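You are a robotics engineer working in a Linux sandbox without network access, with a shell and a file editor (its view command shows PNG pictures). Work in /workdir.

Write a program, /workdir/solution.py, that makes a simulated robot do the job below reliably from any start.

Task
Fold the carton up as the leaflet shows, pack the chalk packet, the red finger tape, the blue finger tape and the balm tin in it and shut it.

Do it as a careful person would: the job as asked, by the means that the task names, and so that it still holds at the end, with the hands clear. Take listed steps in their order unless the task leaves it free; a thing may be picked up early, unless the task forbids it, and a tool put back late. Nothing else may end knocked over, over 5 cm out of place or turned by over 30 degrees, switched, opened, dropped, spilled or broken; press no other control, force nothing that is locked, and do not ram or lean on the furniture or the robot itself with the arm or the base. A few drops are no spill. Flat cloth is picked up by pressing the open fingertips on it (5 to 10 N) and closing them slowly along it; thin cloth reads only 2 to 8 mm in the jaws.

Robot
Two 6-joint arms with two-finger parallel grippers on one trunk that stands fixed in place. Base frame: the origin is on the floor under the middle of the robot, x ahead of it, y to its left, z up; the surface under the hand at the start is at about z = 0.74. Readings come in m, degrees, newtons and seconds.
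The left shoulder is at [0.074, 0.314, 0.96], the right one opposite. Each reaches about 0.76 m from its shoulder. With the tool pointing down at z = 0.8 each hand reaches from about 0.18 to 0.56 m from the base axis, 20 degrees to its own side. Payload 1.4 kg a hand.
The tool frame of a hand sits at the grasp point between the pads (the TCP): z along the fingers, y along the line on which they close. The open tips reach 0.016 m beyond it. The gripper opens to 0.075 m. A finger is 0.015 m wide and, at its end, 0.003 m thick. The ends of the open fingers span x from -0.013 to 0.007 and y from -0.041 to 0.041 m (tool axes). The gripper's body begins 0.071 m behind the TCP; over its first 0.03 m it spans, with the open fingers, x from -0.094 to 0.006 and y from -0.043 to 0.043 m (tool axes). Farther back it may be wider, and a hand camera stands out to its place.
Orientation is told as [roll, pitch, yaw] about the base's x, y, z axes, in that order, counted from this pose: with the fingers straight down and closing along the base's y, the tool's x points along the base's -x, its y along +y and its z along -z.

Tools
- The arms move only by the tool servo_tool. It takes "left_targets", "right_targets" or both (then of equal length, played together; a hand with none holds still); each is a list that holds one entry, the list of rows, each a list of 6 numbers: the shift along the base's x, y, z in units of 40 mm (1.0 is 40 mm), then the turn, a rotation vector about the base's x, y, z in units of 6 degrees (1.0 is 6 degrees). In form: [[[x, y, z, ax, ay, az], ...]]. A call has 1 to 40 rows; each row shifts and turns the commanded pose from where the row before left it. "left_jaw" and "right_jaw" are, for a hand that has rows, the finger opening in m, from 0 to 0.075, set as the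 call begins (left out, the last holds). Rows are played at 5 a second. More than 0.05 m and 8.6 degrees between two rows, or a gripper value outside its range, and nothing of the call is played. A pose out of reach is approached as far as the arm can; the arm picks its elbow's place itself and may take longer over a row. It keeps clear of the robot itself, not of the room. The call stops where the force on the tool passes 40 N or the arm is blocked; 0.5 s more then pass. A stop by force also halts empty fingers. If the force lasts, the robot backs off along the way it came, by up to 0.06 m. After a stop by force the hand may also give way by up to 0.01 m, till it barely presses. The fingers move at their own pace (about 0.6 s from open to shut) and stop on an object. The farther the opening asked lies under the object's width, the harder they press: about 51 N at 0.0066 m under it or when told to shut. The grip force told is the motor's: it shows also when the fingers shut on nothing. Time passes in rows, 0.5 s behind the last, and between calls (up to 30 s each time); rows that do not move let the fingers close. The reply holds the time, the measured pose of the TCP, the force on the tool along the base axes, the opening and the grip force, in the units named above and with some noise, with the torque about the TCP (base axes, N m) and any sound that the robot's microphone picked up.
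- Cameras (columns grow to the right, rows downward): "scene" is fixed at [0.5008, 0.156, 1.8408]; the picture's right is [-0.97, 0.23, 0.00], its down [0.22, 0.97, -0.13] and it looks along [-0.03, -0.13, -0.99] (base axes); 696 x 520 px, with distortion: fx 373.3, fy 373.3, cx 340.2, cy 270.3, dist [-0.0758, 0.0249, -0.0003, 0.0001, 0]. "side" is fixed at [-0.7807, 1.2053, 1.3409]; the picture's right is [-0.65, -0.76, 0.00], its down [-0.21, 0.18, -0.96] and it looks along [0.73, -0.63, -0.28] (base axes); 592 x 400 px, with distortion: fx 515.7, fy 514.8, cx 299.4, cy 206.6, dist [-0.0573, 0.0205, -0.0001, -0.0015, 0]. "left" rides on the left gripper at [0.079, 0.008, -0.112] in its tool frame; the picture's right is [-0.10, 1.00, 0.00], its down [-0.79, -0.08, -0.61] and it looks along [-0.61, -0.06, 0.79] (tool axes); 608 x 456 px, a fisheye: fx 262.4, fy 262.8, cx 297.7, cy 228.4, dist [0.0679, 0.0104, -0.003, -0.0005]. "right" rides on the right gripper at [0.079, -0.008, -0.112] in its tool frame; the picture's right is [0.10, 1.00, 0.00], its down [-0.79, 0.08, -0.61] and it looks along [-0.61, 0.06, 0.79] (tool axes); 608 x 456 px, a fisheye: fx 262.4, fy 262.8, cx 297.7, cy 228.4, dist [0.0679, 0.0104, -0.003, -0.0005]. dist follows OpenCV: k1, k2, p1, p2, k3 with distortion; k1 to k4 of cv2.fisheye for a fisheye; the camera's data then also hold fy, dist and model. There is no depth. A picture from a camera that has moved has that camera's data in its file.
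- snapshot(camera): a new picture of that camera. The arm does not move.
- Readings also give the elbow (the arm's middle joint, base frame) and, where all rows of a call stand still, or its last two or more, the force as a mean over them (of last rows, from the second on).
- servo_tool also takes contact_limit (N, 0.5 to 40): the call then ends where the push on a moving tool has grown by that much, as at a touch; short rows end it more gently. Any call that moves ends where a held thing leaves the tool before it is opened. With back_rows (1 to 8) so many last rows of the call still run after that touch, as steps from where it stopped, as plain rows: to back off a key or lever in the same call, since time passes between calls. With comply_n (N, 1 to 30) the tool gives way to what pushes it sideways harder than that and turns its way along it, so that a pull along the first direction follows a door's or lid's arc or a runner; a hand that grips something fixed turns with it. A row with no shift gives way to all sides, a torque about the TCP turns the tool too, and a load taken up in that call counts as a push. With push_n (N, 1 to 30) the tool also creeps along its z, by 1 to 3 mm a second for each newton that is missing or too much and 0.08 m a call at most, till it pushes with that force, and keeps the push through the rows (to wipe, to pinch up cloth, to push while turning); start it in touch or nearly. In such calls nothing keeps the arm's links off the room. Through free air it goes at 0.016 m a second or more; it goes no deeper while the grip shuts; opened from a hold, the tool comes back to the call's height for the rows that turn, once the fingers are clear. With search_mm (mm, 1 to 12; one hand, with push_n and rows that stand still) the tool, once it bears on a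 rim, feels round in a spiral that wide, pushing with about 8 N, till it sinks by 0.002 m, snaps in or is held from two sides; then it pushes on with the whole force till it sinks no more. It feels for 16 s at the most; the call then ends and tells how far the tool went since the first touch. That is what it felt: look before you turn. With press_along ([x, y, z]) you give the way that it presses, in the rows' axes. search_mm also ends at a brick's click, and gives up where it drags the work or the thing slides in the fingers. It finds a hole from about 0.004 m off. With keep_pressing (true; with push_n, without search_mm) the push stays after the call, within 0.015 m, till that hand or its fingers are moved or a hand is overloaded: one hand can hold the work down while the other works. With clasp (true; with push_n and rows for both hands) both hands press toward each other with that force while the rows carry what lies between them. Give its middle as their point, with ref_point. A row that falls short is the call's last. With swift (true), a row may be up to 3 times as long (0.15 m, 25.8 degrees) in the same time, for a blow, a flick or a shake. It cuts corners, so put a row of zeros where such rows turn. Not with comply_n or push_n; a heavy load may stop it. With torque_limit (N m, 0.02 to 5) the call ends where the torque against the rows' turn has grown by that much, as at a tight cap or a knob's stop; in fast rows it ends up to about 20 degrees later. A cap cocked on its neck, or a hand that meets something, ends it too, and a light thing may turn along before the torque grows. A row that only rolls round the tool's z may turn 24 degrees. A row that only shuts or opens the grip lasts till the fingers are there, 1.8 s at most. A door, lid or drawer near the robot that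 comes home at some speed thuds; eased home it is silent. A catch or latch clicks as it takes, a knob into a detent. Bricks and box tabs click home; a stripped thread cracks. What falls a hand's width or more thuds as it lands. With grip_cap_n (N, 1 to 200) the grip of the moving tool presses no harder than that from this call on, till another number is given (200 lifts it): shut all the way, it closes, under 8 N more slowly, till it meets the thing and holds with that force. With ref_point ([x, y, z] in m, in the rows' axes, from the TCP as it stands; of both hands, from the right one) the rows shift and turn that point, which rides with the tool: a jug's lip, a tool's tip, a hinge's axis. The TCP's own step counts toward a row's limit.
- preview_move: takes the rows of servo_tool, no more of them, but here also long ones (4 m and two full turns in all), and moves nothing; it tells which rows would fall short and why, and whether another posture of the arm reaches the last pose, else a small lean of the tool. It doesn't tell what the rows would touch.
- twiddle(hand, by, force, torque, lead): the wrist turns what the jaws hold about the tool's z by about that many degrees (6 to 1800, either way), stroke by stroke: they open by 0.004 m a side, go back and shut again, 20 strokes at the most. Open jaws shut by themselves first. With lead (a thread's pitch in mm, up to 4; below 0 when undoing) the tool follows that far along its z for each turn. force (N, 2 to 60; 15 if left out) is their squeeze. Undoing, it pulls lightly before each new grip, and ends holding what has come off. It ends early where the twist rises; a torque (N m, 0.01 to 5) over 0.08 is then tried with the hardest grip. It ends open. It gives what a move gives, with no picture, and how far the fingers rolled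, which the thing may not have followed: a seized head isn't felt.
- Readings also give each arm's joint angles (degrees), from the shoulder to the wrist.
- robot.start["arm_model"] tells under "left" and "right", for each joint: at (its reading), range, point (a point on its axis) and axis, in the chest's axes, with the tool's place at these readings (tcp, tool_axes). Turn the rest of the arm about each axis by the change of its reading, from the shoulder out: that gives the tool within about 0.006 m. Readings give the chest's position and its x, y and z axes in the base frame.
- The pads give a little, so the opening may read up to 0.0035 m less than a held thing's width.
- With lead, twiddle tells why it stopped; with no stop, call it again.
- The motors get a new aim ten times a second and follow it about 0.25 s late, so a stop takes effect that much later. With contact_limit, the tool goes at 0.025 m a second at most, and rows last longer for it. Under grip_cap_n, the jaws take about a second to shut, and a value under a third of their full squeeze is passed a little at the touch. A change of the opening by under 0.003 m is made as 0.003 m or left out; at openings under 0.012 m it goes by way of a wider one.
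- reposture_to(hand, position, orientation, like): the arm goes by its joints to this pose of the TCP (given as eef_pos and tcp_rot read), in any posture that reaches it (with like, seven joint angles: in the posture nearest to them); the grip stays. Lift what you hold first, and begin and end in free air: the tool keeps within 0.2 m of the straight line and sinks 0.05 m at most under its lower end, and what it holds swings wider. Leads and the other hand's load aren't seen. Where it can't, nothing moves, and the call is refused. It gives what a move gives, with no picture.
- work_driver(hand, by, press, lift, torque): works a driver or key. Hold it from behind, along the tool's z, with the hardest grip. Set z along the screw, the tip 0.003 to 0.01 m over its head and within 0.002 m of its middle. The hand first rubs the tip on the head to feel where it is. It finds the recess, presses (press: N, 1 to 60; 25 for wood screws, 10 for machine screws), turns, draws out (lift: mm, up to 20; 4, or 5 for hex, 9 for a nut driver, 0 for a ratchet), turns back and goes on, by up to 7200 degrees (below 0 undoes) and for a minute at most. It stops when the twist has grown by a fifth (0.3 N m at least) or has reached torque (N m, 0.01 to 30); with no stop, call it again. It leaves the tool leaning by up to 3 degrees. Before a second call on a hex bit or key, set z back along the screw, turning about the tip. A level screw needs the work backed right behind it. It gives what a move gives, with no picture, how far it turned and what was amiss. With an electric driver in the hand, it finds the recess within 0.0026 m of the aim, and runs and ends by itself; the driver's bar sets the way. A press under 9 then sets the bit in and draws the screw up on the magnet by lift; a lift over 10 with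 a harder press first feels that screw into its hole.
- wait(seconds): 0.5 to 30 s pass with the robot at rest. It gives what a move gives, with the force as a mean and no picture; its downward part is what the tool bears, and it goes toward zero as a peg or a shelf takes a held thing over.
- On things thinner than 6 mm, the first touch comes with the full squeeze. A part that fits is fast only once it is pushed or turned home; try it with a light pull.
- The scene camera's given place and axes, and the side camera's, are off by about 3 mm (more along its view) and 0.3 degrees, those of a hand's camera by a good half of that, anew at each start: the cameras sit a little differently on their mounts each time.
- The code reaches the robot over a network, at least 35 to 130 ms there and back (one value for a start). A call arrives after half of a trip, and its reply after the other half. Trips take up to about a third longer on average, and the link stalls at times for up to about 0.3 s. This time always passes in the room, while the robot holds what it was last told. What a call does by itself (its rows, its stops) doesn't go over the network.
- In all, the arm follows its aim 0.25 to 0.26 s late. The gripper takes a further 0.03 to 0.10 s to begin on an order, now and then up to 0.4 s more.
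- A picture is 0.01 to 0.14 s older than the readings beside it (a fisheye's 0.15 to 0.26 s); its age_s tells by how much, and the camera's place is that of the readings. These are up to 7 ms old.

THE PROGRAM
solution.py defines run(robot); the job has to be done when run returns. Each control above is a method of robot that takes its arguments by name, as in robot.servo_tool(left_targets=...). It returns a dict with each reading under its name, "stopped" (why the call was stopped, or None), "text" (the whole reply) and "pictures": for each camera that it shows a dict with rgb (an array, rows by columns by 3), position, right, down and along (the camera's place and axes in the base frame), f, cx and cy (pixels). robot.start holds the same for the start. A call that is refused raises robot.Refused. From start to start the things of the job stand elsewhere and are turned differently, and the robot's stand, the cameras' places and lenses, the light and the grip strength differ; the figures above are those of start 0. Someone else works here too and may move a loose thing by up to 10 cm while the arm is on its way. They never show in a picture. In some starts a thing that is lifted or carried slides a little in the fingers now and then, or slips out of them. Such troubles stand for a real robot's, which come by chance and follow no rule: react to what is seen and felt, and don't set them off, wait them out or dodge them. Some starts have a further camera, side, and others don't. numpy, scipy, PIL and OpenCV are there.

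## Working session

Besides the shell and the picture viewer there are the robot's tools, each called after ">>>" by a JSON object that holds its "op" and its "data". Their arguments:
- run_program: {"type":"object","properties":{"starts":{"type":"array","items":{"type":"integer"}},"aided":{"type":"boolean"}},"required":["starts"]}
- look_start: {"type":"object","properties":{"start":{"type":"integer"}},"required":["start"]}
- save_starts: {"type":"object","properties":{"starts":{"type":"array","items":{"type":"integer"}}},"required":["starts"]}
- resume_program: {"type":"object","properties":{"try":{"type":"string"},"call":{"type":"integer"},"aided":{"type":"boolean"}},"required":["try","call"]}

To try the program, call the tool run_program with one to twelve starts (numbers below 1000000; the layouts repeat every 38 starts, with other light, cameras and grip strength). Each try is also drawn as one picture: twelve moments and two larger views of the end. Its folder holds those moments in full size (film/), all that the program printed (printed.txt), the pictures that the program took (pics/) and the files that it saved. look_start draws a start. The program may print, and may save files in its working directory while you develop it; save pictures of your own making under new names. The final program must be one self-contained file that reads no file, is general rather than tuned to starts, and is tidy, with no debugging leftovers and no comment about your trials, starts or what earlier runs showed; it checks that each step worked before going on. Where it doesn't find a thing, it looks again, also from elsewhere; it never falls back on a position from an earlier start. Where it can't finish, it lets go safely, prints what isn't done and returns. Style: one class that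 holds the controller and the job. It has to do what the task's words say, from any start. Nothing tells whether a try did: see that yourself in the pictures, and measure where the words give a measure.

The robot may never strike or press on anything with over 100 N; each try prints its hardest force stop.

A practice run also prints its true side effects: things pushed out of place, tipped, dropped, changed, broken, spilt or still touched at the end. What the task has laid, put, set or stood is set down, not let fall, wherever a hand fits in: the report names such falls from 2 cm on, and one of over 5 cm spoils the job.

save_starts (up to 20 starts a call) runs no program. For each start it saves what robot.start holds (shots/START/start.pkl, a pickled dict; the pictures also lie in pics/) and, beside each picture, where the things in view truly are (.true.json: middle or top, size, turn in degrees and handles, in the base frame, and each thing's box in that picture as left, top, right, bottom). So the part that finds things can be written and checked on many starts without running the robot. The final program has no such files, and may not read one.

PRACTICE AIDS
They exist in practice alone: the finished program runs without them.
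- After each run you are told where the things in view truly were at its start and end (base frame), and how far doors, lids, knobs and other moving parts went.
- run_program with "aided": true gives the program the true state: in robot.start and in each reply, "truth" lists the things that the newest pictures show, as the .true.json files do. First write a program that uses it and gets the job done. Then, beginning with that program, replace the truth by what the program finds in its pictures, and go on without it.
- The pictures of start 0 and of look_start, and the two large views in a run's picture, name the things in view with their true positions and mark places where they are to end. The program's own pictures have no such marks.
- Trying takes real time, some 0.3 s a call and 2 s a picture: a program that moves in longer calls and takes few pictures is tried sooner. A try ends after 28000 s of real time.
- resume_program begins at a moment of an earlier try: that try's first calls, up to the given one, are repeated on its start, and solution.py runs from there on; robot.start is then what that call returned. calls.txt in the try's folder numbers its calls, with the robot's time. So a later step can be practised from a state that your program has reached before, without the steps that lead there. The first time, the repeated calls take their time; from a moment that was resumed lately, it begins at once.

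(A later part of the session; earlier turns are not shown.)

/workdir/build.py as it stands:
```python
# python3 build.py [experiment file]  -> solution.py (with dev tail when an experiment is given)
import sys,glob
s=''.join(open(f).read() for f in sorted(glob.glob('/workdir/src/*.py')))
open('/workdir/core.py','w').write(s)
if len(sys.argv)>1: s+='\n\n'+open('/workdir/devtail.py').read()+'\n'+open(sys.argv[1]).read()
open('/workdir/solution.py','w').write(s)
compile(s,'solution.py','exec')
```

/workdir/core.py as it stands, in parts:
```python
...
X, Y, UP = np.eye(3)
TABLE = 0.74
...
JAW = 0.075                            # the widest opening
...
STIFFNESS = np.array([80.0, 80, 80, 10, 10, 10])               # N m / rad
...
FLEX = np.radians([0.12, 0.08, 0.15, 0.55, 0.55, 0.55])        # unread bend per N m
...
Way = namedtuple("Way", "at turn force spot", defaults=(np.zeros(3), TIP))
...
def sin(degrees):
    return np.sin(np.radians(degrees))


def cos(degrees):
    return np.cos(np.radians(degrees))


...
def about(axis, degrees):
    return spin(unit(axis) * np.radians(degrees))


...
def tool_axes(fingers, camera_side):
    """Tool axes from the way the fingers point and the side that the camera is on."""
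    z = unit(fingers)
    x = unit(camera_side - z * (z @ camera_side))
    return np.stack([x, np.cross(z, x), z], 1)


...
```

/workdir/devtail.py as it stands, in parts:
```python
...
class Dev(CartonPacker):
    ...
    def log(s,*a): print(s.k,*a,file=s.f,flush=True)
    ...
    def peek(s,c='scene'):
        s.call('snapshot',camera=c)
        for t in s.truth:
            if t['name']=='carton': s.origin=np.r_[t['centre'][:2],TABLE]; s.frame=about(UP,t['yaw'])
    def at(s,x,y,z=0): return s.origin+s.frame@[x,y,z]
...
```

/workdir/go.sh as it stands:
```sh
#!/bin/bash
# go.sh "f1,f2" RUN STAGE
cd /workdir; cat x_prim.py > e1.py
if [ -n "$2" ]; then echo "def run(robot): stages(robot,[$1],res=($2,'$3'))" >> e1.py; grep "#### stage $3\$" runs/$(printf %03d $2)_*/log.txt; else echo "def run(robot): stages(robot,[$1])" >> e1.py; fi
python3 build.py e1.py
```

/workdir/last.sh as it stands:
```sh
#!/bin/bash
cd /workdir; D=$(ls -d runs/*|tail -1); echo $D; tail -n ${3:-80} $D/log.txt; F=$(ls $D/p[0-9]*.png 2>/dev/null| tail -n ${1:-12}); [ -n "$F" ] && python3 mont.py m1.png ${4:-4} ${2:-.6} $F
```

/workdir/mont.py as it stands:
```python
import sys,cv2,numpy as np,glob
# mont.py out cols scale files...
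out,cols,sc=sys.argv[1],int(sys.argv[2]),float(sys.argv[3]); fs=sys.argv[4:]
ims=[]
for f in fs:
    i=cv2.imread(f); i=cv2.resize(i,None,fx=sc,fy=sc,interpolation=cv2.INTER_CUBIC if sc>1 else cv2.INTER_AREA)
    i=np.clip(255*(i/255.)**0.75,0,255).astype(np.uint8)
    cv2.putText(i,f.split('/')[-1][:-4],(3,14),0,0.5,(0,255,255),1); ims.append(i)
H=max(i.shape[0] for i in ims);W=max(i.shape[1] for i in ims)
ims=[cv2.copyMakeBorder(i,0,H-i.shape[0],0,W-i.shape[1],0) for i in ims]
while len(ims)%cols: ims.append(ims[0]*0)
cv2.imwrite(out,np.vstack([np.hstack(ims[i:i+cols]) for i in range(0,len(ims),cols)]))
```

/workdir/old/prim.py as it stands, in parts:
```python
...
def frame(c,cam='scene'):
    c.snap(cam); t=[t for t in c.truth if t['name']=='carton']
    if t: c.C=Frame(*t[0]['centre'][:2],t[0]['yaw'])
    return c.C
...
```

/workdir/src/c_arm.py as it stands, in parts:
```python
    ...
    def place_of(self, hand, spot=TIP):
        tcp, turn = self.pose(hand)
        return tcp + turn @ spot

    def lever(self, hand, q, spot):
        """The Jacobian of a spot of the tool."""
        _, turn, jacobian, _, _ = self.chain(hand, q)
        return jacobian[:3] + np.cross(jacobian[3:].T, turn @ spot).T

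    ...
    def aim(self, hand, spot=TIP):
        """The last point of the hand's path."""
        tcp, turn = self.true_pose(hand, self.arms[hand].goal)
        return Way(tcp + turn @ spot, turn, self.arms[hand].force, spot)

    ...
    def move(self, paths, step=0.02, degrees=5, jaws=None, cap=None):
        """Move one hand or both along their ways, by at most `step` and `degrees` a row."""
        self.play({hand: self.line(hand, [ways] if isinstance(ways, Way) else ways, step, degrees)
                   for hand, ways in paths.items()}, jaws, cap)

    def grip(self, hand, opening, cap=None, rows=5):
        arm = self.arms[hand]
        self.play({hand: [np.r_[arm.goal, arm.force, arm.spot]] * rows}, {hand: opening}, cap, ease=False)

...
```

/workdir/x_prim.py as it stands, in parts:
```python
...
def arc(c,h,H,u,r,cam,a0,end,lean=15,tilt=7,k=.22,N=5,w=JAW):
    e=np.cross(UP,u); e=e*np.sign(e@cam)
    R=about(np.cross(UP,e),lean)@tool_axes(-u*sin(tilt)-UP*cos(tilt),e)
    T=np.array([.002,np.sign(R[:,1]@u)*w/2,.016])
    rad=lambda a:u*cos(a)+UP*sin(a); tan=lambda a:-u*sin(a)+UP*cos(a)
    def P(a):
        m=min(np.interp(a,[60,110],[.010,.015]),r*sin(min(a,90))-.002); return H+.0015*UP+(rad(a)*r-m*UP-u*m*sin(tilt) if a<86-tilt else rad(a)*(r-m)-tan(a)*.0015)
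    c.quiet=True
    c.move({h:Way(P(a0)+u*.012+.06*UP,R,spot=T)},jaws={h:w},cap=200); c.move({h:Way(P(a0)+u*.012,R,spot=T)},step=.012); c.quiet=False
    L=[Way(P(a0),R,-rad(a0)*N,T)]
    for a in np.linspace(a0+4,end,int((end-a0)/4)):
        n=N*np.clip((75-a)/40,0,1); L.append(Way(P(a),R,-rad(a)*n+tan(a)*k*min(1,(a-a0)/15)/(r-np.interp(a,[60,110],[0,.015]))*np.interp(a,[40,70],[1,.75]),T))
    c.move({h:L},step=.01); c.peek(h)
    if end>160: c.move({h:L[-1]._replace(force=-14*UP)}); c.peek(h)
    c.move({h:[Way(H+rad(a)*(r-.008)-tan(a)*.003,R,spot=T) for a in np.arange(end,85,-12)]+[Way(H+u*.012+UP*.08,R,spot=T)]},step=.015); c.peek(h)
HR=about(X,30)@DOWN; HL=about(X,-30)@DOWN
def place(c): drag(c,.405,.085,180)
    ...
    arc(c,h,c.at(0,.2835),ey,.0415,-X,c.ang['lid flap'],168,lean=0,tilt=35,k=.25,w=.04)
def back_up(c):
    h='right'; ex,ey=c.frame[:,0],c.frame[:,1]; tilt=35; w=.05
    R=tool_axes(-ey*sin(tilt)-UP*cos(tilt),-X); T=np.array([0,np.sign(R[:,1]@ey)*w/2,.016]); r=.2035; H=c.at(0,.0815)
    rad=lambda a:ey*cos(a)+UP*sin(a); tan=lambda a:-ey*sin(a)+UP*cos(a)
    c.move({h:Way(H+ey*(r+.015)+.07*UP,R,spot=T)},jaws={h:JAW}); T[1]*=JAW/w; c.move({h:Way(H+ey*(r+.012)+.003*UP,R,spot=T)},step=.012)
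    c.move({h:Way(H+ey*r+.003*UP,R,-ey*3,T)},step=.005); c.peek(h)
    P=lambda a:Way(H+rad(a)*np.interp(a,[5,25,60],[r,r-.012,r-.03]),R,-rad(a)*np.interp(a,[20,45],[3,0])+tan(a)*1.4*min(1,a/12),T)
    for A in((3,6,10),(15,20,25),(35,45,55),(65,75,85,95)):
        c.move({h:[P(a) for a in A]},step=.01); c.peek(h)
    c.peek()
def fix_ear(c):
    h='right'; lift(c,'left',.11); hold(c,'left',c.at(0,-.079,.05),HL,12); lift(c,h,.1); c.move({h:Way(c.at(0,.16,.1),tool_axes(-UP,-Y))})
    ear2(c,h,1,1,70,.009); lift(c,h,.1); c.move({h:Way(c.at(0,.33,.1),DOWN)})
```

```bash
cd /workdir; ./last.sh 12 .6 120 4 | sed -E 's/ (wt|iw|fw|ls|rs|lfe|rfe)=(89|90)//g; s/, 0.74[12]\]//' | grep -v " l \[" | cut -c1-130
```

```text
runs/051_start23
434 #### stage lid_pinch
438 r [ 396. -138.  837.] err [-3.7 -0.8 -2.8] dr [-0.  0. -0.] F [-0. -0.  0.] w 74.9 g 0.0
439     right ([0.388, 0.082, -177.0, 0)
441 r [ 396. -140.  796.] err [-3.5 -2.1 -3.8] dr [-1.  0.  0.] F [-0.  0.  0.] w 74.9 g 0.1
449   tips down [-22.8   0. ] [54.  -2.7] w 0.0749 g 0.3
450   tips 0.068 [-21.7   0.4] [49.3 -2.6] w 0.0691 g 6.8
451   tips 0.063 [-20.1   0.3] [46.2 -2.6] w 0.0643 g 6.8
452   tips 0.058 [-18.8   0.2] [44.6 -2.7] w 0.0614 g 21.2
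453   tips cap [-19.1   0.2] [44.2 -2.7] w 0.0614 g 10.9
455   tips 12 [-20.2   4. ] [40.6 17.1] w 0.0602 g 7.3
457   tips 23 [-17.1   4.6] [37.6 28.3] w 0.0576 g 7.6
459   tips 34 [-15.4   6.4] [30.4 38.3] w 0.0538 g 7.9
463 pinch a0=0 N=11 F=3 P=26 w0=61.4,61.4 | 12 w60.2 g7.3 | 23 w57.6 g7.6 | 34 w53.8 g7.9
464     right rlw=25 rbe=79 ([0.386, 0.082, -177.0, 0)
466 r [ 286. -151.  797.] err [-3.7 -2.5 -2.8] dr [-1.  0.  0.] F [0. 0. 1.] w 74.9 g 0.0
474   tips down [-31.7   4.5] [44.5  2.1] w 0.0742 g 0.0
475   tips 0.068 [-29.1   2.4] [42.6  0.1] w 0.0698 g 8.6
476   tips cap [-29.1   2.6] [42.3  0.2] w 0.0694 g 8.3
478   tips 12 [-25.7   7.7] [42.  23.6] w 0.0675 g 8.7
480   tips 23 [-24.4   8.6] [17.3 26. ] w 0.0432 g 0.1
482   tips 34 [-22.3   9.7] [ 7.8 30.5] w 0.0346 g 0.1
486 pinch a0=0 N=11 F=3 P=26 w0=69.8,69.4 | 12 w67.5 g8.7 | 23 w43.2 g0.1 | 34 w34.6 g0.1
487     right llw=9 lbe=87 ([0.384, 0.084, -178.0, 0)
489 r [ 494. -135.  797.] err [-2.9 -0.5 -3.4] dr [0. 1. 0.] F [-0. -0.  1.] w 74.6 g 0.1
497   tips down [-33.5   3.3] [42.3  0. ] w 0.0739 g 0.1
498   tips 0.068 [-28.1   2.1] [43.  -0.4] w 0.0691 g 7.0
499   tips cap [-27.9   2.4] [43.1 -0.1] w 0.0691 g 7.0
501   tips 12 [-24.8   7.9] [41.4 23.1] w 0.0659 g 6.6
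503   tips 23 [-22.8   9.1] [34.7 35.1] w 0.0611 g 8.4
505   tips 34 [-21.   10.5] [24.  42.8] w 0.0534 g 7.3
509 pinch a0=9 N=11 F=3 P=26 w0=69.1,69.1 | 12 w65.9 g6.6 | 23 w61.1 g8.4 | 34 w53.4 g7.3
510     right llw=35 lbe=87 ([0.383, 0.084, -179.0, 0)
512 r [ 493. -134.  830.] err [ 0.8 -0.8 -0.3] dr [0. 0. 0.] F [-0.  0.  1.] w 74.9 g 0.1
514 r [ 383. -198.  829.] err [-4.8 -1.9 -0.5] dr [-0.  1.  0.] F [1. 0. 0.] w 74.9 g 0.0
522   tips down [-27.7   2.3] [49.1 -0.8] w 0.0749 g 0.0
523   tips 0.068 [-25.4   1.4] [45.9 -1.5] w 0.0694 g 7.6
524   tips 0.063 [-23.9   1.1] [45.3 -1.7] w 0.0672 g 21.1
525   tips cap [-23.8   1.1] [45.3 -1.7] w 0.0672 g 10.8
527   tips 12 [-25.4   5.8] [40.9 19. ] w 0.0656 g 6.6
529   tips 23 [-24.8   5.8] [34.6 30.7] w 0.0624 g 9.1
531   tips 34 [-23.   7.] [25.9 40.1] w 0.057 g 7.4
535 pinch a0=0 N=11 F=3 P=26 w0=67.2,67.2 | 12 w65.6 g6.6 | 23 w62.4 g9.1 | 34 w57.0 g7.4
536     right lf=26 rlw=25 llw=35 ([0.383, 0.081, -179.0, 0)
537     scene lf=26 rlw=25 llw=35 ([0.383, 0.081, -179.0, 0)
537 #### stage wings
539 r [ 385. -213.  841.] err [ 1.4 -0.1  1. ] dr [ 0.  0. -0.] F [0. 0. 0.] w 74.9 g 0.1
541 r [ 382. -202.  840.] err [-5.7 -2.6 -0.4] dr [-0.  1. -1.] F [1. 0. 0.] w 74.9 g 0.0
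550     right rbe=79 lbe=87 lf=26 rlw=25 llw=35 ([0.383, 0.081, -179.0, 0)
556 r [ 484. -159.  751.] err [30.   4.   2.6] dr [ 2. -6. -0.] F [-5. -0. -1.] w 74.9 g 0.9
557     right llw=89 lf=26 rbe=79 lbe=87 rlw=25 ([0.383, 0.081, -179.0, 0)
559 r [ 485. -158.  744.] err [30.5  5.1 -4. ] dr [ 2. -6. -0.] F [-4. -1. -7.] w 74.9 g 0.1
560     right llw=89 lf=26 rbe=79 lbe=87 rlw=25 ([0.383, 0.081, -179.0, 0)
562 r [ 492. -164.  819.] err [ 0.3 -2.2 -1.2] dr [-0.  0. -0.] F [0. 0. 0.] w 74.9 g 0.0
563     right rbe=79 llw=57 lbe=87 rlw=25 lf=26 ([0.383, 0.081, -179.0, 0)
569 r [ 327. -161.  748.] err [ 7.   4.  -0.4] dr [ 1. -1.  0.] F [ 1. -0. -4.] w 74.9 g 0.0
570     right rlw=171 lf=26 rbe=79 lbe=87 llw=57 ([0.383, 0.081, -179.0, 0)
572 r [ 330. -160.  748.] err [9.8 5.3 0.1] dr [ 1. -1.  0.] F [ -1.  -0. -13.] w 74.9 g 0.0
573     right rlw=172 lf=26 rbe=79 lbe=87 llw=57 ([0.383, 0.081, -179.0, 0)
575 r [ 285. -164.  824.] err [1.7 1.5 3.7] dr [-0. -1.  0.] F [ 0.  0. -2.] w 74.9 g 0.0
576     right rbe=79 rlw=98 lbe=87 llw=57 lf=26 ([0.383, 0.081, -179.0, 0)
576 #### stage flap
578 r [ 322. -163.  843.] err [1.1 1.2 3.1] dr [-0. -0.  0.] F [ 1.  0. -3.] w 74.9 g 0.1
580 r [ 390. -260.  821.] err [ 0.9 -1.2  1.2] dr [-1.  0.  0.] F [1. 0. 0.] w 74.9 g 0.0
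594 r [ 380. -178.  747.] err [-7.3 -1.4 -1.6] dr [-0.  1.  0.] F [ 0.  2. -7.] w 39.7 g 0.0
595     right lf=172 rlw=98 llw=57 rbe=79 lbe=87 ([0.383, 0.081, -179.0, 0)
597 r [ 381. -178.  748.] err [-6.  -1.1 -0.8] dr [-0.  1. -0.] F [  0.   0. -14.] w 39.4 g 0.1
598     right lf=172 rlw=98 llw=57 rbe=79 lbe=87 ([0.383, 0.081, -179.0, 0)
600 r [ 389. -215.  821.] err [ 1.3 -0.4  1.1] dr [-0.  0. -0.] F [ 0.  0. -1.] w 40.0 g 0.2
601     right lf=99 rlw=98 llw=57 rbe=79 lbe=87 ([0.383, 0.081, -179.0, 0)
601 #### stage fix_ear
611 r [ 390. -199.  841.] err [ 0.7 -1.1  1.1] dr [-0.  0. -0.] F [ 0.  1. -1.] w 40.0 g 0.1
613 r [389. -75. 840.] err [3.8 3.5 0.1] dr [ 0. -0. -0.] F [ 0. -0. -0.] w 40.0 g 0.1
614 ear2 1 1 (30, 20, 0)
616 r [310. -34. 804.] err [-2.  -2.  -0.7] dr [-0.  0. -0.] F [0. 0. 0.] w 55.0 g 0.1
618 r [307. -34. 762.] err [-4.8 -3.  -4.7] dr [-0.  1.  0.] F [-0. -1.  3.] w 55.0 g 0.1
620 r [330.  14. 770.] err [ 2.  11.2  3.1] dr [ 2. -1.  1.] F [-0. -0.  1.] w 55.0 g 0.0
621     right rbe=118 rlw=98 lbe=87 ([0.383, 0.081, -179.0, 0)
623 r [325.  23. 769.] err [ 3.1 -0.4  1.8] dr [ 0. -1. -0.] F [-0.  0. -0.] w 44.2 g 0.3
625 r [297.  27. 765.] err [  2.3 -15.1  -1.9] dr [-3. -0. -1.] F [-0.  2. -1.] w 8.3 g 1.7
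626     right rbe=172 rs=91 rlw=98 lbe=87 ([0.384, 0.08, -178.0, 0)
629     right rbe=94 rs=91 lbe=87 rlw=98 ([0.384, 0.08, -178.0, 0)
631 r [293.  41. 840.] err [ 4.7 -1.1 -0.3] dr [-1. -1. -0.] F [-1.  1.  0.] w 21.4 g 0.2
633 r [ 395. -251.  840.] err [-0.9 -1.7 -0.4] dr [-0.  0.  0.] F [ 0.  0. -0.] w 21.4 g 0.0
633 #### stage back_up
635 r [ 392. -221.  806.] err [-2.1 -1.5 -3.8] dr [-1.  1. -0.] F [ 0. -0.  1.] w 74.9 g 0.1
637 r [ 388. -217.  741.] err [-5.9 -0.1 -2.4] dr [-0.  1. -0.] F [ 0. -0.  1.] w 74.9 g 0.1
639 r [ 388. -203.  744.] err [-6.1  2.2  0.6] dr [1. 1. 0.] F [-0.  3. -1.] w 74.9 g 0.9
640     right lf=99 rlw=98 llw=57 rs=91 ([0.384, 0.08, -178.0, 0)
642 r [ 391. -183.  784.] err [-3.  15.6  9. ] dr [3. 1. 1.] F [1. 0. 1.] w 74.9 g 0.1
643     right lf=103 rlw=98 llw=57 rs=91 ([0.384, 0.08, -178.0, 0)
645 r [ 391. -160.  828.] err [-1.8 14.5  7.2] dr [3. 1. 0.] F [ 0.  0. -1.] w 74.9 g 0.0
646     right lf=99 rs=91 rlw=98 llw=57 ([0.384, 0.08, -178.0, 0)
648 r [389. -96. 890.] err [-1.5  6.8  5.7] dr [1. 0. 0.] F [0. 0. 0.] w 74.9 g 0.2
649     right rs=91 rbe=94 lbe=87 ([0.384, 0.08, -178.0, 0)
651 r [387.  22. 916.] err [1.1 8.4 3.1] dr [ 2. -0.  0.] F [-0. -0. -0.] w 74.9 g 0.1
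652     right rs=91 rbe=94 lbe=87 ([0.384, 0.08, -178.0, 0)
653     scene rs=91 rbe=94 lbe=87 ([0.384, 0.08, -178.0, 0)
653 #### stage end
```

```bash
cd /workdir
cat >> src/c_arm.py <<'E'

    def lead(self, hand, steps, force, most, slack=0.006):
        """Push something along the steps, (way, direction), with whatever force it turns out to take."""
        for way, direction in steps:
            for _ in range(4):
                self.move({hand: way._replace(force=way.force + force * direction)}, step=0.01)
                lag = (way.at - self.place_of(hand, way.spot)) @ direction
                give = (direction @ self.lever(hand, self.arms[hand].goal, way.spot)) ** 2 @ (1 / STIFFNESS + FLEX)
                spent, force = force == most, np.clip(force + 0.7 * lag / give, 0, most)
                if lag < slack or spent:
                    break
        return force
E
python3 - <<'E'
s=open('x_prim.py').read()
a=s.index("    L=[Way(P(a0),R,-rad(a0)*N,T)]"); b=s.index("    c.move({h:[Way(H+rad(a)*(r-.008)-tan(a)*.003,R,spot=T) for a in np.arange(end,85,-12)]+[Way(H+u*.012+UP*.08,R,spot=T)]},step=.015); c.peek(h)\nHR")
s=s[:a]+"""    c.move({h:Way(P(a0),R,-rad(a0)*N,T)},step=.01)
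    A=np.linspace(a0+15,end,int((end-a0)/15))
    F=c.lead(h,[(Way(P(a),R,-rad(a)*N*np.clip((75-a)/40,0,1),T),tan(a)) for a in A],k/r,12); c.log('F',F); c.peek(h)
    if end>160: c.move({h:Way(P(end),R,-14*UP,T)}); c.peek(h)
"""+s[b:]
s=s.replace("np.interp(a,[60,110],[.010,.015])","np.interp(a,[60,110],[.010,.013])")
a=s.index("def back_up(c):"); b=s.index("def fix_ear(c):")
s=s[:a]+'''def lid_lift(c):
    h='right'; ex,ey=c.frame[:,0],c.frame[:,1]; H=c.at(0,.0815); Rt=lambda t:tool_axes(ey*sin(t)-UP*cos(t),-X)
    P=lambda a:H+about(ex,a)@(ey*.1995+UP*.016)
    c.move({h:Way(P(0)+.06*UP,Rt(5))},jaws={h:.04}); c.move({h:Way(P(0),Rt(5))},step=.012); c.grip(h,0,cap=15); c.peek(h)
    c.move({h:[Way(P(a),Rt(5+a*.8),UP*1.5) for a in(8,16,24,32)]},step=.01); c.peek(h)
    c.move({h:Way(P(16),Rt(20))},step=.01); c.grip(h,.05,cap=200); c.move({h:Way(P(16)+.06*UP,Rt(0))}); c.peek(h); c.peek()
def lid_point(c,b,l,d=.125):
    ex,ey=c.frame[:,0],c.frame[:,1]; D=lambda a:ey*cos(a)+UP*sin(a)
    return c.at(0,.0815,.0015)+D(b)*.049+D(b+l)*d-D(b+l+90)*.002,D(b+l+90)
def back_up(c):
    h='right'; ex,ey=c.frame[:,0],c.frame[:,1]; tilt=45; a0=c.ang['back wall']+c.ang['lid']*.75
    R=tool_axes(-ey*sin(tilt)-UP*cos(tilt),-X); T=np.array([0,np.sign(R[:,1]@ey)*JAW/2,.016])
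    p=lid_point(c,a0,0,.153)[0]; z=max(TABLE+.006,p[2]-.028)
    c.move({h:[Way(p+ey*.05+.07*UP,R,spot=T),Way(np.r_[p[:2],z]+ey*.03,R,spot=T),Way(np.r_[p[:2],z]-ey*.018,R,spot=T)]},jaws={h:JAW},step=.015); c.peek(h)
    F=1.5
    for A in((15,25,35),(45,55,65),(75,85,93)):
        F=c.lead(h,[(Way(p,R,spot=T),n) for p,n in(lid_point(c,a,5,.128) for a in A)],F,5); c.peek(h)
    c.peek()
def shut(c):
    h='right'; ex,ey=c.frame[:,0],c.frame[:,1]; tilt=45; F=1.5
    R=tool_axes(-ey*sin(tilt)-UP*cos(tilt),-X); T=np.array([0,np.sign(R[:,1]@ey)*JAW/2,.016])
    F=c.lead(h,[(Way(p,R,spot=T),n) for p,n in(lid_point(c,90,l,.115) for l in(15,25,35))],F,5); c.peek(h)
    w=c.aim('left'); c.move({'left':[Way(w.at,w.turn),Way(w.at+.02*UP-ey*.03,w.turn),Way(w.at+.05*UP-ey*.14,w.turn)]}); c.peek('left')
    for A in((45,55),(62,70),(76,),(83,),(90,)):
        F=c.lead(h,[(Way(p,R,spot=T),n) for p,n in(lid_point(c,90,l,.115) for l in A)],F,8); c.peek('left')
    p,n=lid_point(c,90,90,.115)
    for F in(10,20): c.move({h:Way(p,R,n*F-ey*F*.2,T)}); c.peek('left')
    c.peek()
def off(c):
    h='right'; w=c.aim(h,c.arms[h].spot); c.move({h:[w._replace(force=0*UP),w._replace(force=0*UP,at=w.at+.02*UP)]}); c.peek('left'); c.move({h:Way(c.at(0,.2,.2),w.turn)}); c.peek('left'); c.peek()
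'''+s[b:]
open('x_prim.py','w').write(s)
E
./go.sh wings,flap,fix_ear,lid_lift,back_up,shut,off 51 wings
```

```text
537 #### stage wings
```

>>> {"op": "resume_program", "data": {"try": "runs/051_start23", "call": 537, "aided": true}}

```text
start 23: the program ran to its end; ended at 905 s after 240 calls; force stops 0; side effects: none; picture: runs/052_start23/film.png
truly, at the start (base frame, m): carton middle [0.348, 0.058, 0.741], turned -174.0 degrees; chalk packet middle [0.317, 0.348, 0.752], turned -179.0 degrees; carton inside top [0.348, 0.057, 0.743], turned -174.0 degrees; finger tape middle [0.357, 0.425, 0.75], turned -7.0 degrees; finger tape middle [0.62, -0.343, 0.75], turned 4.0 degrees; balm tin middle [0.534, -0.228, 0.75], turned 34.0 degrees; carton inner wall middle [0.332, 0.219, 0.741], turned to -0.0 degrees (shut 90.0, open 0.0); carton wall top middle [0.335, 0.192, 0.741], turned to -0.0 degrees (shut 90.0, open 0.0); carton front wall middle [0.338, 0.164, 0.741], turned to -0.0 degrees (shut 90.0, open 0.0); carton left front ear middle [0.458, 0.177, 0.741], turned to -0.0 degrees (shut 90.0, open 0.0); carton right back ear middle [0.238, -0.059, 0.741], turned to 0.0 degrees (shut 90.0, open 0.0); carton right front ear middle [0.217, 0.153, 0.741], turned to -0.0 degrees (shut 90.0, open 0.0); carton right lid wing middle [0.259, -0.162, 0.741], turned to 0.0 degrees (shut 90.0, open 0.0); carton back wall middle [0.359, -0.047, 0.741], turned to -0.0 degrees (shut 90.0, open 0.0); carton right side middle [0.228, 0.046, 0.741], turned to 0.0 degrees (shut 90.0, open 0.0); carton lid middle [0.369, -0.148, 0.741], turned to 0.0 degrees (shut 90.0, open 0.0)
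truly, at the end (base frame, m): carton middle [0.387, 0.084, 0.742], turned -179.0 degrees; chalk packet middle [0.317, 0.348, 0.752], turned -179.0 degrees; carton inside top [0.387, 0.082, 0.743], turned -179.0 degrees; finger tape middle [0.357, 0.425, 0.75], turned -7.0 degrees; finger tape middle [0.62, -0.343, 0.75], turned 4.0 degrees; balm tin middle [0.534, -0.228, 0.75], turned 34.0 degrees; carton wall top middle [0.386, 0.163, 0.791], turned to 88.9 degrees (shut 90.0, open 0.0); carton front wall middle [0.386, 0.166, 0.766], turned to 89.4 degrees (shut 90.0, open 0.0); carton inner wall middle [0.386, 0.159, 0.767], turned to 90.3 degrees (shut 90.0, open 0.0); carton right front ear middle [0.319, 0.161, 0.765], turned to 89.6 degrees (shut 90.0, open 0.0); carton lid flap middle [0.392, -0.197, 0.761], turned to 97.8 degrees (shut 90.0, open 0.0); carton lid middle [0.391, -0.123, 0.741], turned to -0.0 degrees (shut 90.0, open 0.0); carton right lid wing middle [0.301, -0.128, 0.76], turned to 97.0 degrees (shut 90.0, open 0.0); carton left lid wing middle [0.48, -0.125, 0.76], turned to 97.0 degrees (shut 90.0, open 0.0); carton back wall middle [0.389, -0.022, 0.742], turned to -0.0 degrees (shut 90.0, open 0.0); carton left back ear middle [0.457, 0.006, 0.766], turned to 87.1 degrees (shut 90.0, open 0.0)
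truly, parts that move: carton inner wall turns from 90 (shut) to 0 (open) degrees: -0 at the start, -0 to 90.3 on the way, 90.3 at the end; carton wall top turns from 90 (shut) to 0 (open) degrees: -0 at the start, -0 to 89 on the way, 88.9 at the end; carton front wall turns from 90 (shut) to 0 (open) degrees: -0 at the start, -0 to 90.5 on the way, 89.4 at the end; carton left front ear turns from 90 (shut) to 0 (open) degrees: -0 at the start, -0 to 90 on the way, 89.6 at the end; carton right back ear turns from 90 (shut) to 0 (open) degrees: 0 at the start, 0 to 172 on the way, 94 at the end; carton right front ear turns from 90 (shut) to 0 (open) degrees: -0 at the start, -0 to 89.6 on the way, 89.6 at the end; carton right lid wing turns from 90 (shut) to 0 (open) degrees: 0 at the start, 0 to 172 on the way, 97 at the end; carton back wall turns from 90 (shut) to 0 (open) degrees: -0 at the start, -0.1 to -0 on the way, -0 at the end
```

```bash
cd /workdir; cat > lg.sh <<'E'
#!/bin/bash
# lg.sh nLines [pattern to drop]
cd /workdir; D=$(ls -d runs/*|tail -1); echo $D
sed -E 's/ (wt|iw|fw|ls|rs|lfe|rfe)=(88|89|90|91)//g; s/, 0.74[12]\]//; s/\. +/ /g; s/\.\]/]/g; s/\[ +/[/g; s/ +/ /g; s/-0 /0 /g; s/-0\]/0]/g' $D/log.txt | grep -v -E "${2:-zzzz}" | cut -c1-150 | tail -n $1
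E
chmod +x lg.sh; ./last.sh 12 .6 0 4 >/dev/null; ./lg.sh 150 " l \["
```

```text
runs/052_start23
537 #### stage wings
539 r [385 -212 841] err [1.4 0.4 0.8] dr [0 0 0] F [0 0 0] w 74.9 g 0.1
541 r [382 -202 839] err [-6.3 -3.2 -0.9] dr [0 1 -1] F [1 0 1] w 74.9 g 0.0
550 right rbe=79 lbe=87 lf=26 rlw=25 llw=35 ([0.383, 0.081, -179.0, 0)
556 r [510 -161 751] err [-1.3 0.6 -4 ] dr [0 0 0] F [-4 0 -1] w 74.9 g 0.2
558 r [496 -162 760] err [-8.4 0.2 -2.7] dr [0 1 -1] F [-5 0 1] w 74.9 g 0.1
560 r [486 -162 762] err [-7.6 -0.2 -6 ] dr [0 2 0] F [-3 0 2] w 74.9 g 0.1
562 r [486 -162 763] err [1.5 0 -7.7] dr [1 0 0] F [-4 0 4] w 74.9 g 0.2
564 r [485 -162 763] err [9 0.1 -6.4] dr [1 -1 0] F [-5 0 3] w 74.9 g 0.4
566 r [485 -162 763] err [9 0.7 -6.2] dr [1 -2 0] F [-6 0 3] w 74.9 g 0.0
568 r [485 -162 764] err [9.2 0.5 -5.8] dr [1 -2 0] F [-6 0 3] w 74.9 g 0.2
570 r [483 -162 763] err [7.9 0.6 -6.1] dr [1 -2 0] F [-7 0 3] w 74.9 g 0.4
572 r [478 -162 764] err [10 0.6 -3.1] dr [1 -2 0] F [-6 0 0] w 74.9 g 0.8
574 r [476 -162 763] err [8.4 0.7 -4 ] dr [1 -2 0] F [-7 0 1] w 74.9 g 0.1
576 r [471 -162 760] err [10.3 0.9 -2.2] dr [1 -2 0] F [-6 0 -2] w 74.9 g 0.3
578 r [466 -162 755] err [10.2 0.9 -1.4] dr [1 -2 0] F [-5 0 -4] w 74.9 g 0.3
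580 r [461 -163 747] err [8.9 0 -1.8] dr [1 -2 0] F [-3 0 -4] w 74.9 g 0.2
580 F 7.0020630310341545
581 right llw=172 lf=26 rbe=79 lbe=87 rlw=25 ([0.383, 0.081, -179.0, 0)
583 r [463 -162 748] err [10.2 0.8 -0.6] dr [1 -2 0] F [-1 0 -12] w 74.9 g 0.1
584 right llw=172 lf=26 rbe=79 lbe=87 rlw=25 ([0.383, 0.081, -179.0, 0)
586 r [492 -163 820] err [0.5 -0.8 -0.3] dr [0 0 0] F [0 0 0] w 74.9 g 0.2
587 right rbe=79 llw=97 lbe=87 rlw=25 lf=26 ([0.383, 0.081, -179.0, 0)
593 r [258 -166 748] err [-1.7 0.6 -0.2] dr [0 1 0] F [5 0 -2] w 74.9 g 0.1
595 r [265 -166 761] err [0 0 3.8] dr [0 0 0] F [7 1 -4] w 74.9 g 0.1
597 r [274 -165 768] err [1 0.6 2.8] dr [0 0 0] F [5 0 -2] w 74.9 g 0.0
599 r [279 -165 770] err [-4.6 0.6 0.6] dr [0 1 0] F [5 0 -1] w 74.9 g 0.2
601 r [289 -165 773] err [-4 0.8 2.5] dr [0 1 0] F [5 0 -4] w 74.9 g 0.1
603 r [296 -164 771] err [-4.2 1.1 2.1] dr [0 1 0] F [5 0 -4] w 74.9 g 0.1
605 r [303 -164 768] err [-4.7 0.9 1.8] dr [0 1 0] F [5 0 -5] w 74.9 g 0.0
607 r [315 -164 762] err [0.9 1.3 0.2] dr [1 0 0] F [4 0 -4] w 74.9 g 0.2
609 r [322 -163 756] err [2.5 1.8 0.4] dr [1 0 0] F [2 0 -5] w 74.9 g 0.0
611 r [326 -162 750] err [4.1 2.7 0.8] dr [1 0 0] F [1 0 -5] w 74.9 g 0.0
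611 F 4.889987316484632
612 right rlw=168 lf=26 rbe=79 lbe=87 llw=97 ([0.383, 0.081, -179.0, 0)
614 r [329 -161 748] err [7.2 4.5 -0.4] dr [1 -1 0] F [0 -1 -13] w 74.9 g 0.1
615 right rlw=172 lf=26 rbe=79 lbe=87 llw=97 ([0.383, 0.081, -179.0, 0)
617 r [283 -165 823] err [0.1 1.1 2.6] dr [0 -1 0] F [0 0 -1] w 74.9 g 0.1
618 right rbe=79 rlw=97 lbe=87 llw=97 lf=26 ([0.383, 0.081, -179.0, 0)
618 #### stage flap
620 r [321 -163 844] err [0.3 1.6 3.7] dr [0 -1 0] F [1 0 -3] w 74.9 g 0.1
622 r [389 -261 820] err [-0.3 -2.3 0 ] dr [0 0 0] F [0 1 -1] w 74.9 g 0.1
636 r [381 -225 747] err [-7.3 8.9 -2.5] dr [1 1 1] F [0 1 2] w 40.0 g 1.4
638 r [379 -215 757] err [-9.2 12.9 -2.2] dr [2 1 0] F [0 3 5] w 40.6 g 2.0
640 r [379 -214 758] err [-9.2 7.4 -9 ] dr [2 1 1] F [0 3 4] w 40.6 g 3.3
642 r [380 -211 759] err [-8.4 1.9 -11 ] dr [1 1 1] F [0 3 4] w 40.6 g 3.7
644 r [380 -205 762] err [-7.7 -0.8 -9 ] dr [0 1 1] F [0 4 2] w 40.6 g 3.3
646 r [380 -198 763] err [-7.5 -1.8 -6.9] dr [0 1 0] F [0 5 0] w 40.3 g 1.8
648 r [380 -191 761] err [-7.7 -1.7 -5.6] dr [0 1 0] F [0 4 -2] w 40.3 g 1.6
650 r [380 -185 757] err [-7.3 -2.3 -4.9] dr [0 1 0] F [0 4 -3] w 40.3 g 1.2
652 r [380 -181 752] err [-7.4 -3 -3.8] dr [0 1 0] F [0 2 -4] w 40.0 g 0.9
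654 r [380 -179 747] err [-7.3 -4 -1.5] dr [0 1 0] F [0 2 -5] w 40.0 g 0.0
654 F 3.103392068089069
655 right lf=171 rlw=97 llw=97 rbe=79 lbe=87 ([0.383, 0.081, -179.0, 0)
657 r [382 -179 748] err [-5.7 -3.6 -1.4] dr [0 1 0] F [0 1 -15] w 39.4 g 0.1
658 right lf=172 rlw=97 llw=97 rbe=79 lbe=87 ([0.383, 0.081, -179.0, 0)
660 r [389 -215 821] err [1.2 -0.5 0.9] dr [0 0 0] F [0 0 0] w 40.0 g 0.0
661 right lf=98 rlw=97 llw=97 rbe=79 lbe=87 ([0.383, 0.081, -179.0, 0)
661 #### stage fix_ear
671 r [390 -199 841] err [0.1 -1.3 1.2] dr [0 0 0] F [0 1 -1] w 40.0 g 0.1
673 r [388 -76 841] err [2.8 2.8 0.6] dr [1 0 0] F [0 0 0] w 40.0 g 0.1
674 ear2 1 1 (30, 20, 0)
676 r [310 -33 804] err [-2.6 -1.8 -0.5] dr [-1 0 0] F [0 0 0] w 55.0 g 0.0
678 r [308 -33 763] err [-4.2 -1.5 -3.8] dr [0 1 0] F [0 0 2] w 55.0 g 0.0
680 r [330 15 771] err [2.1 11.7 4.1] dr [2 -1 1] F [0 0 0] w 55.0 g 0.0
681 right rbe=118 rlw=97 lbe=87 ([0.383, 0.08, -179.0, 0)
683 r [325 24 769] err [3.5 0 2.1] dr [0 0 0] F [0 0 -1] w 44.2 g 0.1
685 r [297 26 765] err [2 -15.4 -1.6] dr [-3 0 -1] F [0 3 -2] w 8.3 g 1.8
686 right rbe=172 rs=92 rlw=97 lbe=87 ([0.384, 0.08, -178.0, 0)
689 right rbe=94 rs=92 lbe=87 rlw=97 ([0.384, 0.08, -178.0, 0)
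691 r [292 40 840] err [3.9 -1.4 0.1] dr [-1 -1 0] F [-1 1 0] w 21.4 g 0.1
693 r [393 -252 839] err [-2.1 -1.9 -0.9] dr [0 0 0] F [0 0 0] w 21.4 g 0.0
693 #### stage lid_lift
695 r [396 -198 816] err [2.6 2.8 -0.2] dr [0 -1 0] F [0 0 0] w 40.3 g 0.1
697 r [391 -201 755] err [-3.2 -0.3 -1.5] dr [0 0 0] F [0 0 1] w 40.3 g 0.0
698 r [388 -203 751] err [-5.5 -2.5 -4.7] dr [-1 1 1] F [0 1 2] w 2.6 g 18.0
699 right lf=95 rlw=97 llw=97 rs=92 ([0.384, 0.08, -178.0, 0)
701 r [387 -172 865] err [-5.5 -9.8 5.9] dr [-2 2 1] F [0 1 0] w 2.6 g 18.1
702 right lf=90 l=12 rlw=97 llw=97 rs=92 ([0.384, 0.081, 0.75], -178.0, 6)
704 r [387 -197 809] err [-6.5 -8.2 -1.4] dr [-2 2 1] F [0 1 0] w 2.6 g 18.4
705 r [391 -192 807] err [-2.3 -3 -3.4] dr [0 0 1] F [0 1 2] w 49.6 g 0.1
707 r [390 -191 869] err [-3.4 -2 -1.1] dr [-1 1 0] F [0 0 1] w 49.6 g 0.2
708 right lf=98 rs=92 rlw=97 llw=97 ([0.383, 0.08, -178.0, 0)
709 scene lf=98 rs=92 rlw=97 llw=97 ([0.383, 0.08, -178.0, 0)
709 #### stage back_up
711 r [388 -185 743] err [-4.3 0 -3.3] dr [0 0 0] F [0 -1 2] w 74.6 g 0.4
712 right lf=98 rlw=97 llw=97 rs=92 ([0.384, 0.098, -179.0, 0)
714 r [381 -151 798] err [-7 1 1.9] dr [0 1 0] F [1 0 1] w 74.6 g 0.1
716 r [389 -136 830] err [0.6 3.3 5.5] dr [1 0 0] F [1 0 1] w 74.6 g 0.1
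718 r [387 -120 854] err [-0.6 2.8 3.2] dr [1 0 0] F [0 0 0] w 74.6 g 0.1
719 right rs=92 lf=98 rlw=97 llw=97 ([0.384, 0.1, -179.0, 0)
721 r [387 -99 874] err [-0.4 0.5 1.4] dr [0 0 0] F [0 0 0] w 74.6 g 0.2
723 r [386 -74 892] err [-0.6 0.9 0.7] dr [0 0 0] F [0 0 0] w 74.6 g 0.0
725 r [384 -48 907] err [-2.5 -0.4 1.3] dr [0 0 0] F [0 0 0] w 74.6 g 0.0
726 right rs=92 rbe=94 lbe=87 ([0.384, 0.1, -179.0, 0)
728 r [386 -17 914] err [-0.4 1.6 -0.2] dr [0 0 0] F [0 -1 1] w 74.6 g 0.1
730 r [386 14 919] err [0 1.3 1 ] dr [0 0 0] F [0 -1 0] w 74.6 g 0.0
732 r [385 38 918] err [-0.2 1.2 0.1] dr [0 0 0] F [0 0 0] w 74.6 g 0.0
733 right rs=92 rbe=94 lbe=87 ([0.384, 0.1, -179.0, 0)
734 scene rs=92 rbe=94 lbe=87 ([0.384, 0.1, -179.0, 0)
734 #### stage shut
736 r [382 51 901] err [-3.1 4.4 -1.2] dr [0 0 0] F [0 0 1] w 74.6 g 0.1
738 r [384 68 896] err [-0.6 2.4 0.1] dr [0 0 0] F [0 0 0] w 74.6 g 0.0
740 r [385 83 888] err [0.6 0.4 1.8] dr [0 0 0] F [0 0 0] w 74.6 g 0.0
741 right rs=92 rbe=94 lbe=87 ([0.384, 0.1, -179.0, 0)
744 left rs=92 rbe=94 lbe=87 ([0.387, 0.084, -179.0, 0)
746 r [384 80 870] err [-3.2 -2.4 -3.2] dr [-1 1 0] F [0 0 0] w 74.6 g 0.1
748 r [386 96 859] err [-0.4 0.7 1 ] dr [0 0 0] F [0 0 0] w 74.6 g 0.2
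749 left rs=92 lbe=87 rbe=94 ([0.387, 0.084, -179.0, 0)
751 r [387 103 848] err [-0.1 0.5 2.2] dr [0 0 0] F [0 0 0] w 74.6 g 0.2
753 r [385 110 830] err [-1.6 0.5 -1.2] dr [0 0 0] F [0 -1 1] w 74.6 g 0.1
754 left rs=92 rbe=94 lbe=87 ([0.387, 0.084, -179.0, 0)
756 r [386 114 821] err [-0.3 0.9 1.2] dr [0 -1 0] F [0 0 1] w 74.6 g 0.0
757 left rs=92 rbe=94 lbe=87 ([0.387, 0.084, -179.0, 0)
759 r [383 114 803] err [-3.5 -2.8 -3.7] dr [-1 1 0] F [0 0 0] w 74.6 g 0.0
760 left rs=92 rbe=94 lbe=87 ([0.387, 0.084, -179.0, 0)
762 r [383 115 791] err [-3.1 -2.4 -2 ] dr [-1 0 0] F [0 0 1] w 74.6 g 0.2
763 left rs=92 rbe=94 lbe=87 ([0.387, 0.084, -179.0, 0)
765 r [370 94 744] err [-16.4 -23.1 -48.9] dr [-7 2 -2] F [-1 -1 -1] w 74.6 g 0.0
766 left rs=92 rbe=94 lbe=87 ([0.387, 0.084, -179.0, 0)
768 r [372 97 746] err [-14.2 -20.7 -46.3] dr [-7 2 -1] F [-1 -1 -11] w 73.9 g 0.0
769 left rs=92 rbe=94 lbe=87 ([0.387, 0.084, -179.0, 0)
770 scene rs=92 rbe=94 lbe=87 ([0.387, 0.084, -179.0, 0)
770 #### stage off
772 r [387 117 811] err [0.5 -0.3 -1.9] dr [-1 -1 -1] F [0 -1 3] w 74.6 g 0.0
773 left rs=92 rbe=94 lbe=87 ([0.387, 0.084, -179.0, 0)
775 r [391 -117 941] err [0.1 -1.4 1.2] dr [0 0 -1] F [0 0 0] w 74.6 g 0.0
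776 left lf=98 rlw=97 llw=97 lbe=87 ([0.387, 0.084, -179.0, 0)
777 scene lf=98 rlw=97 llw=97 lbe=87 ([0.387, 0.084, -179.0, 0)
777 #### stage end
```

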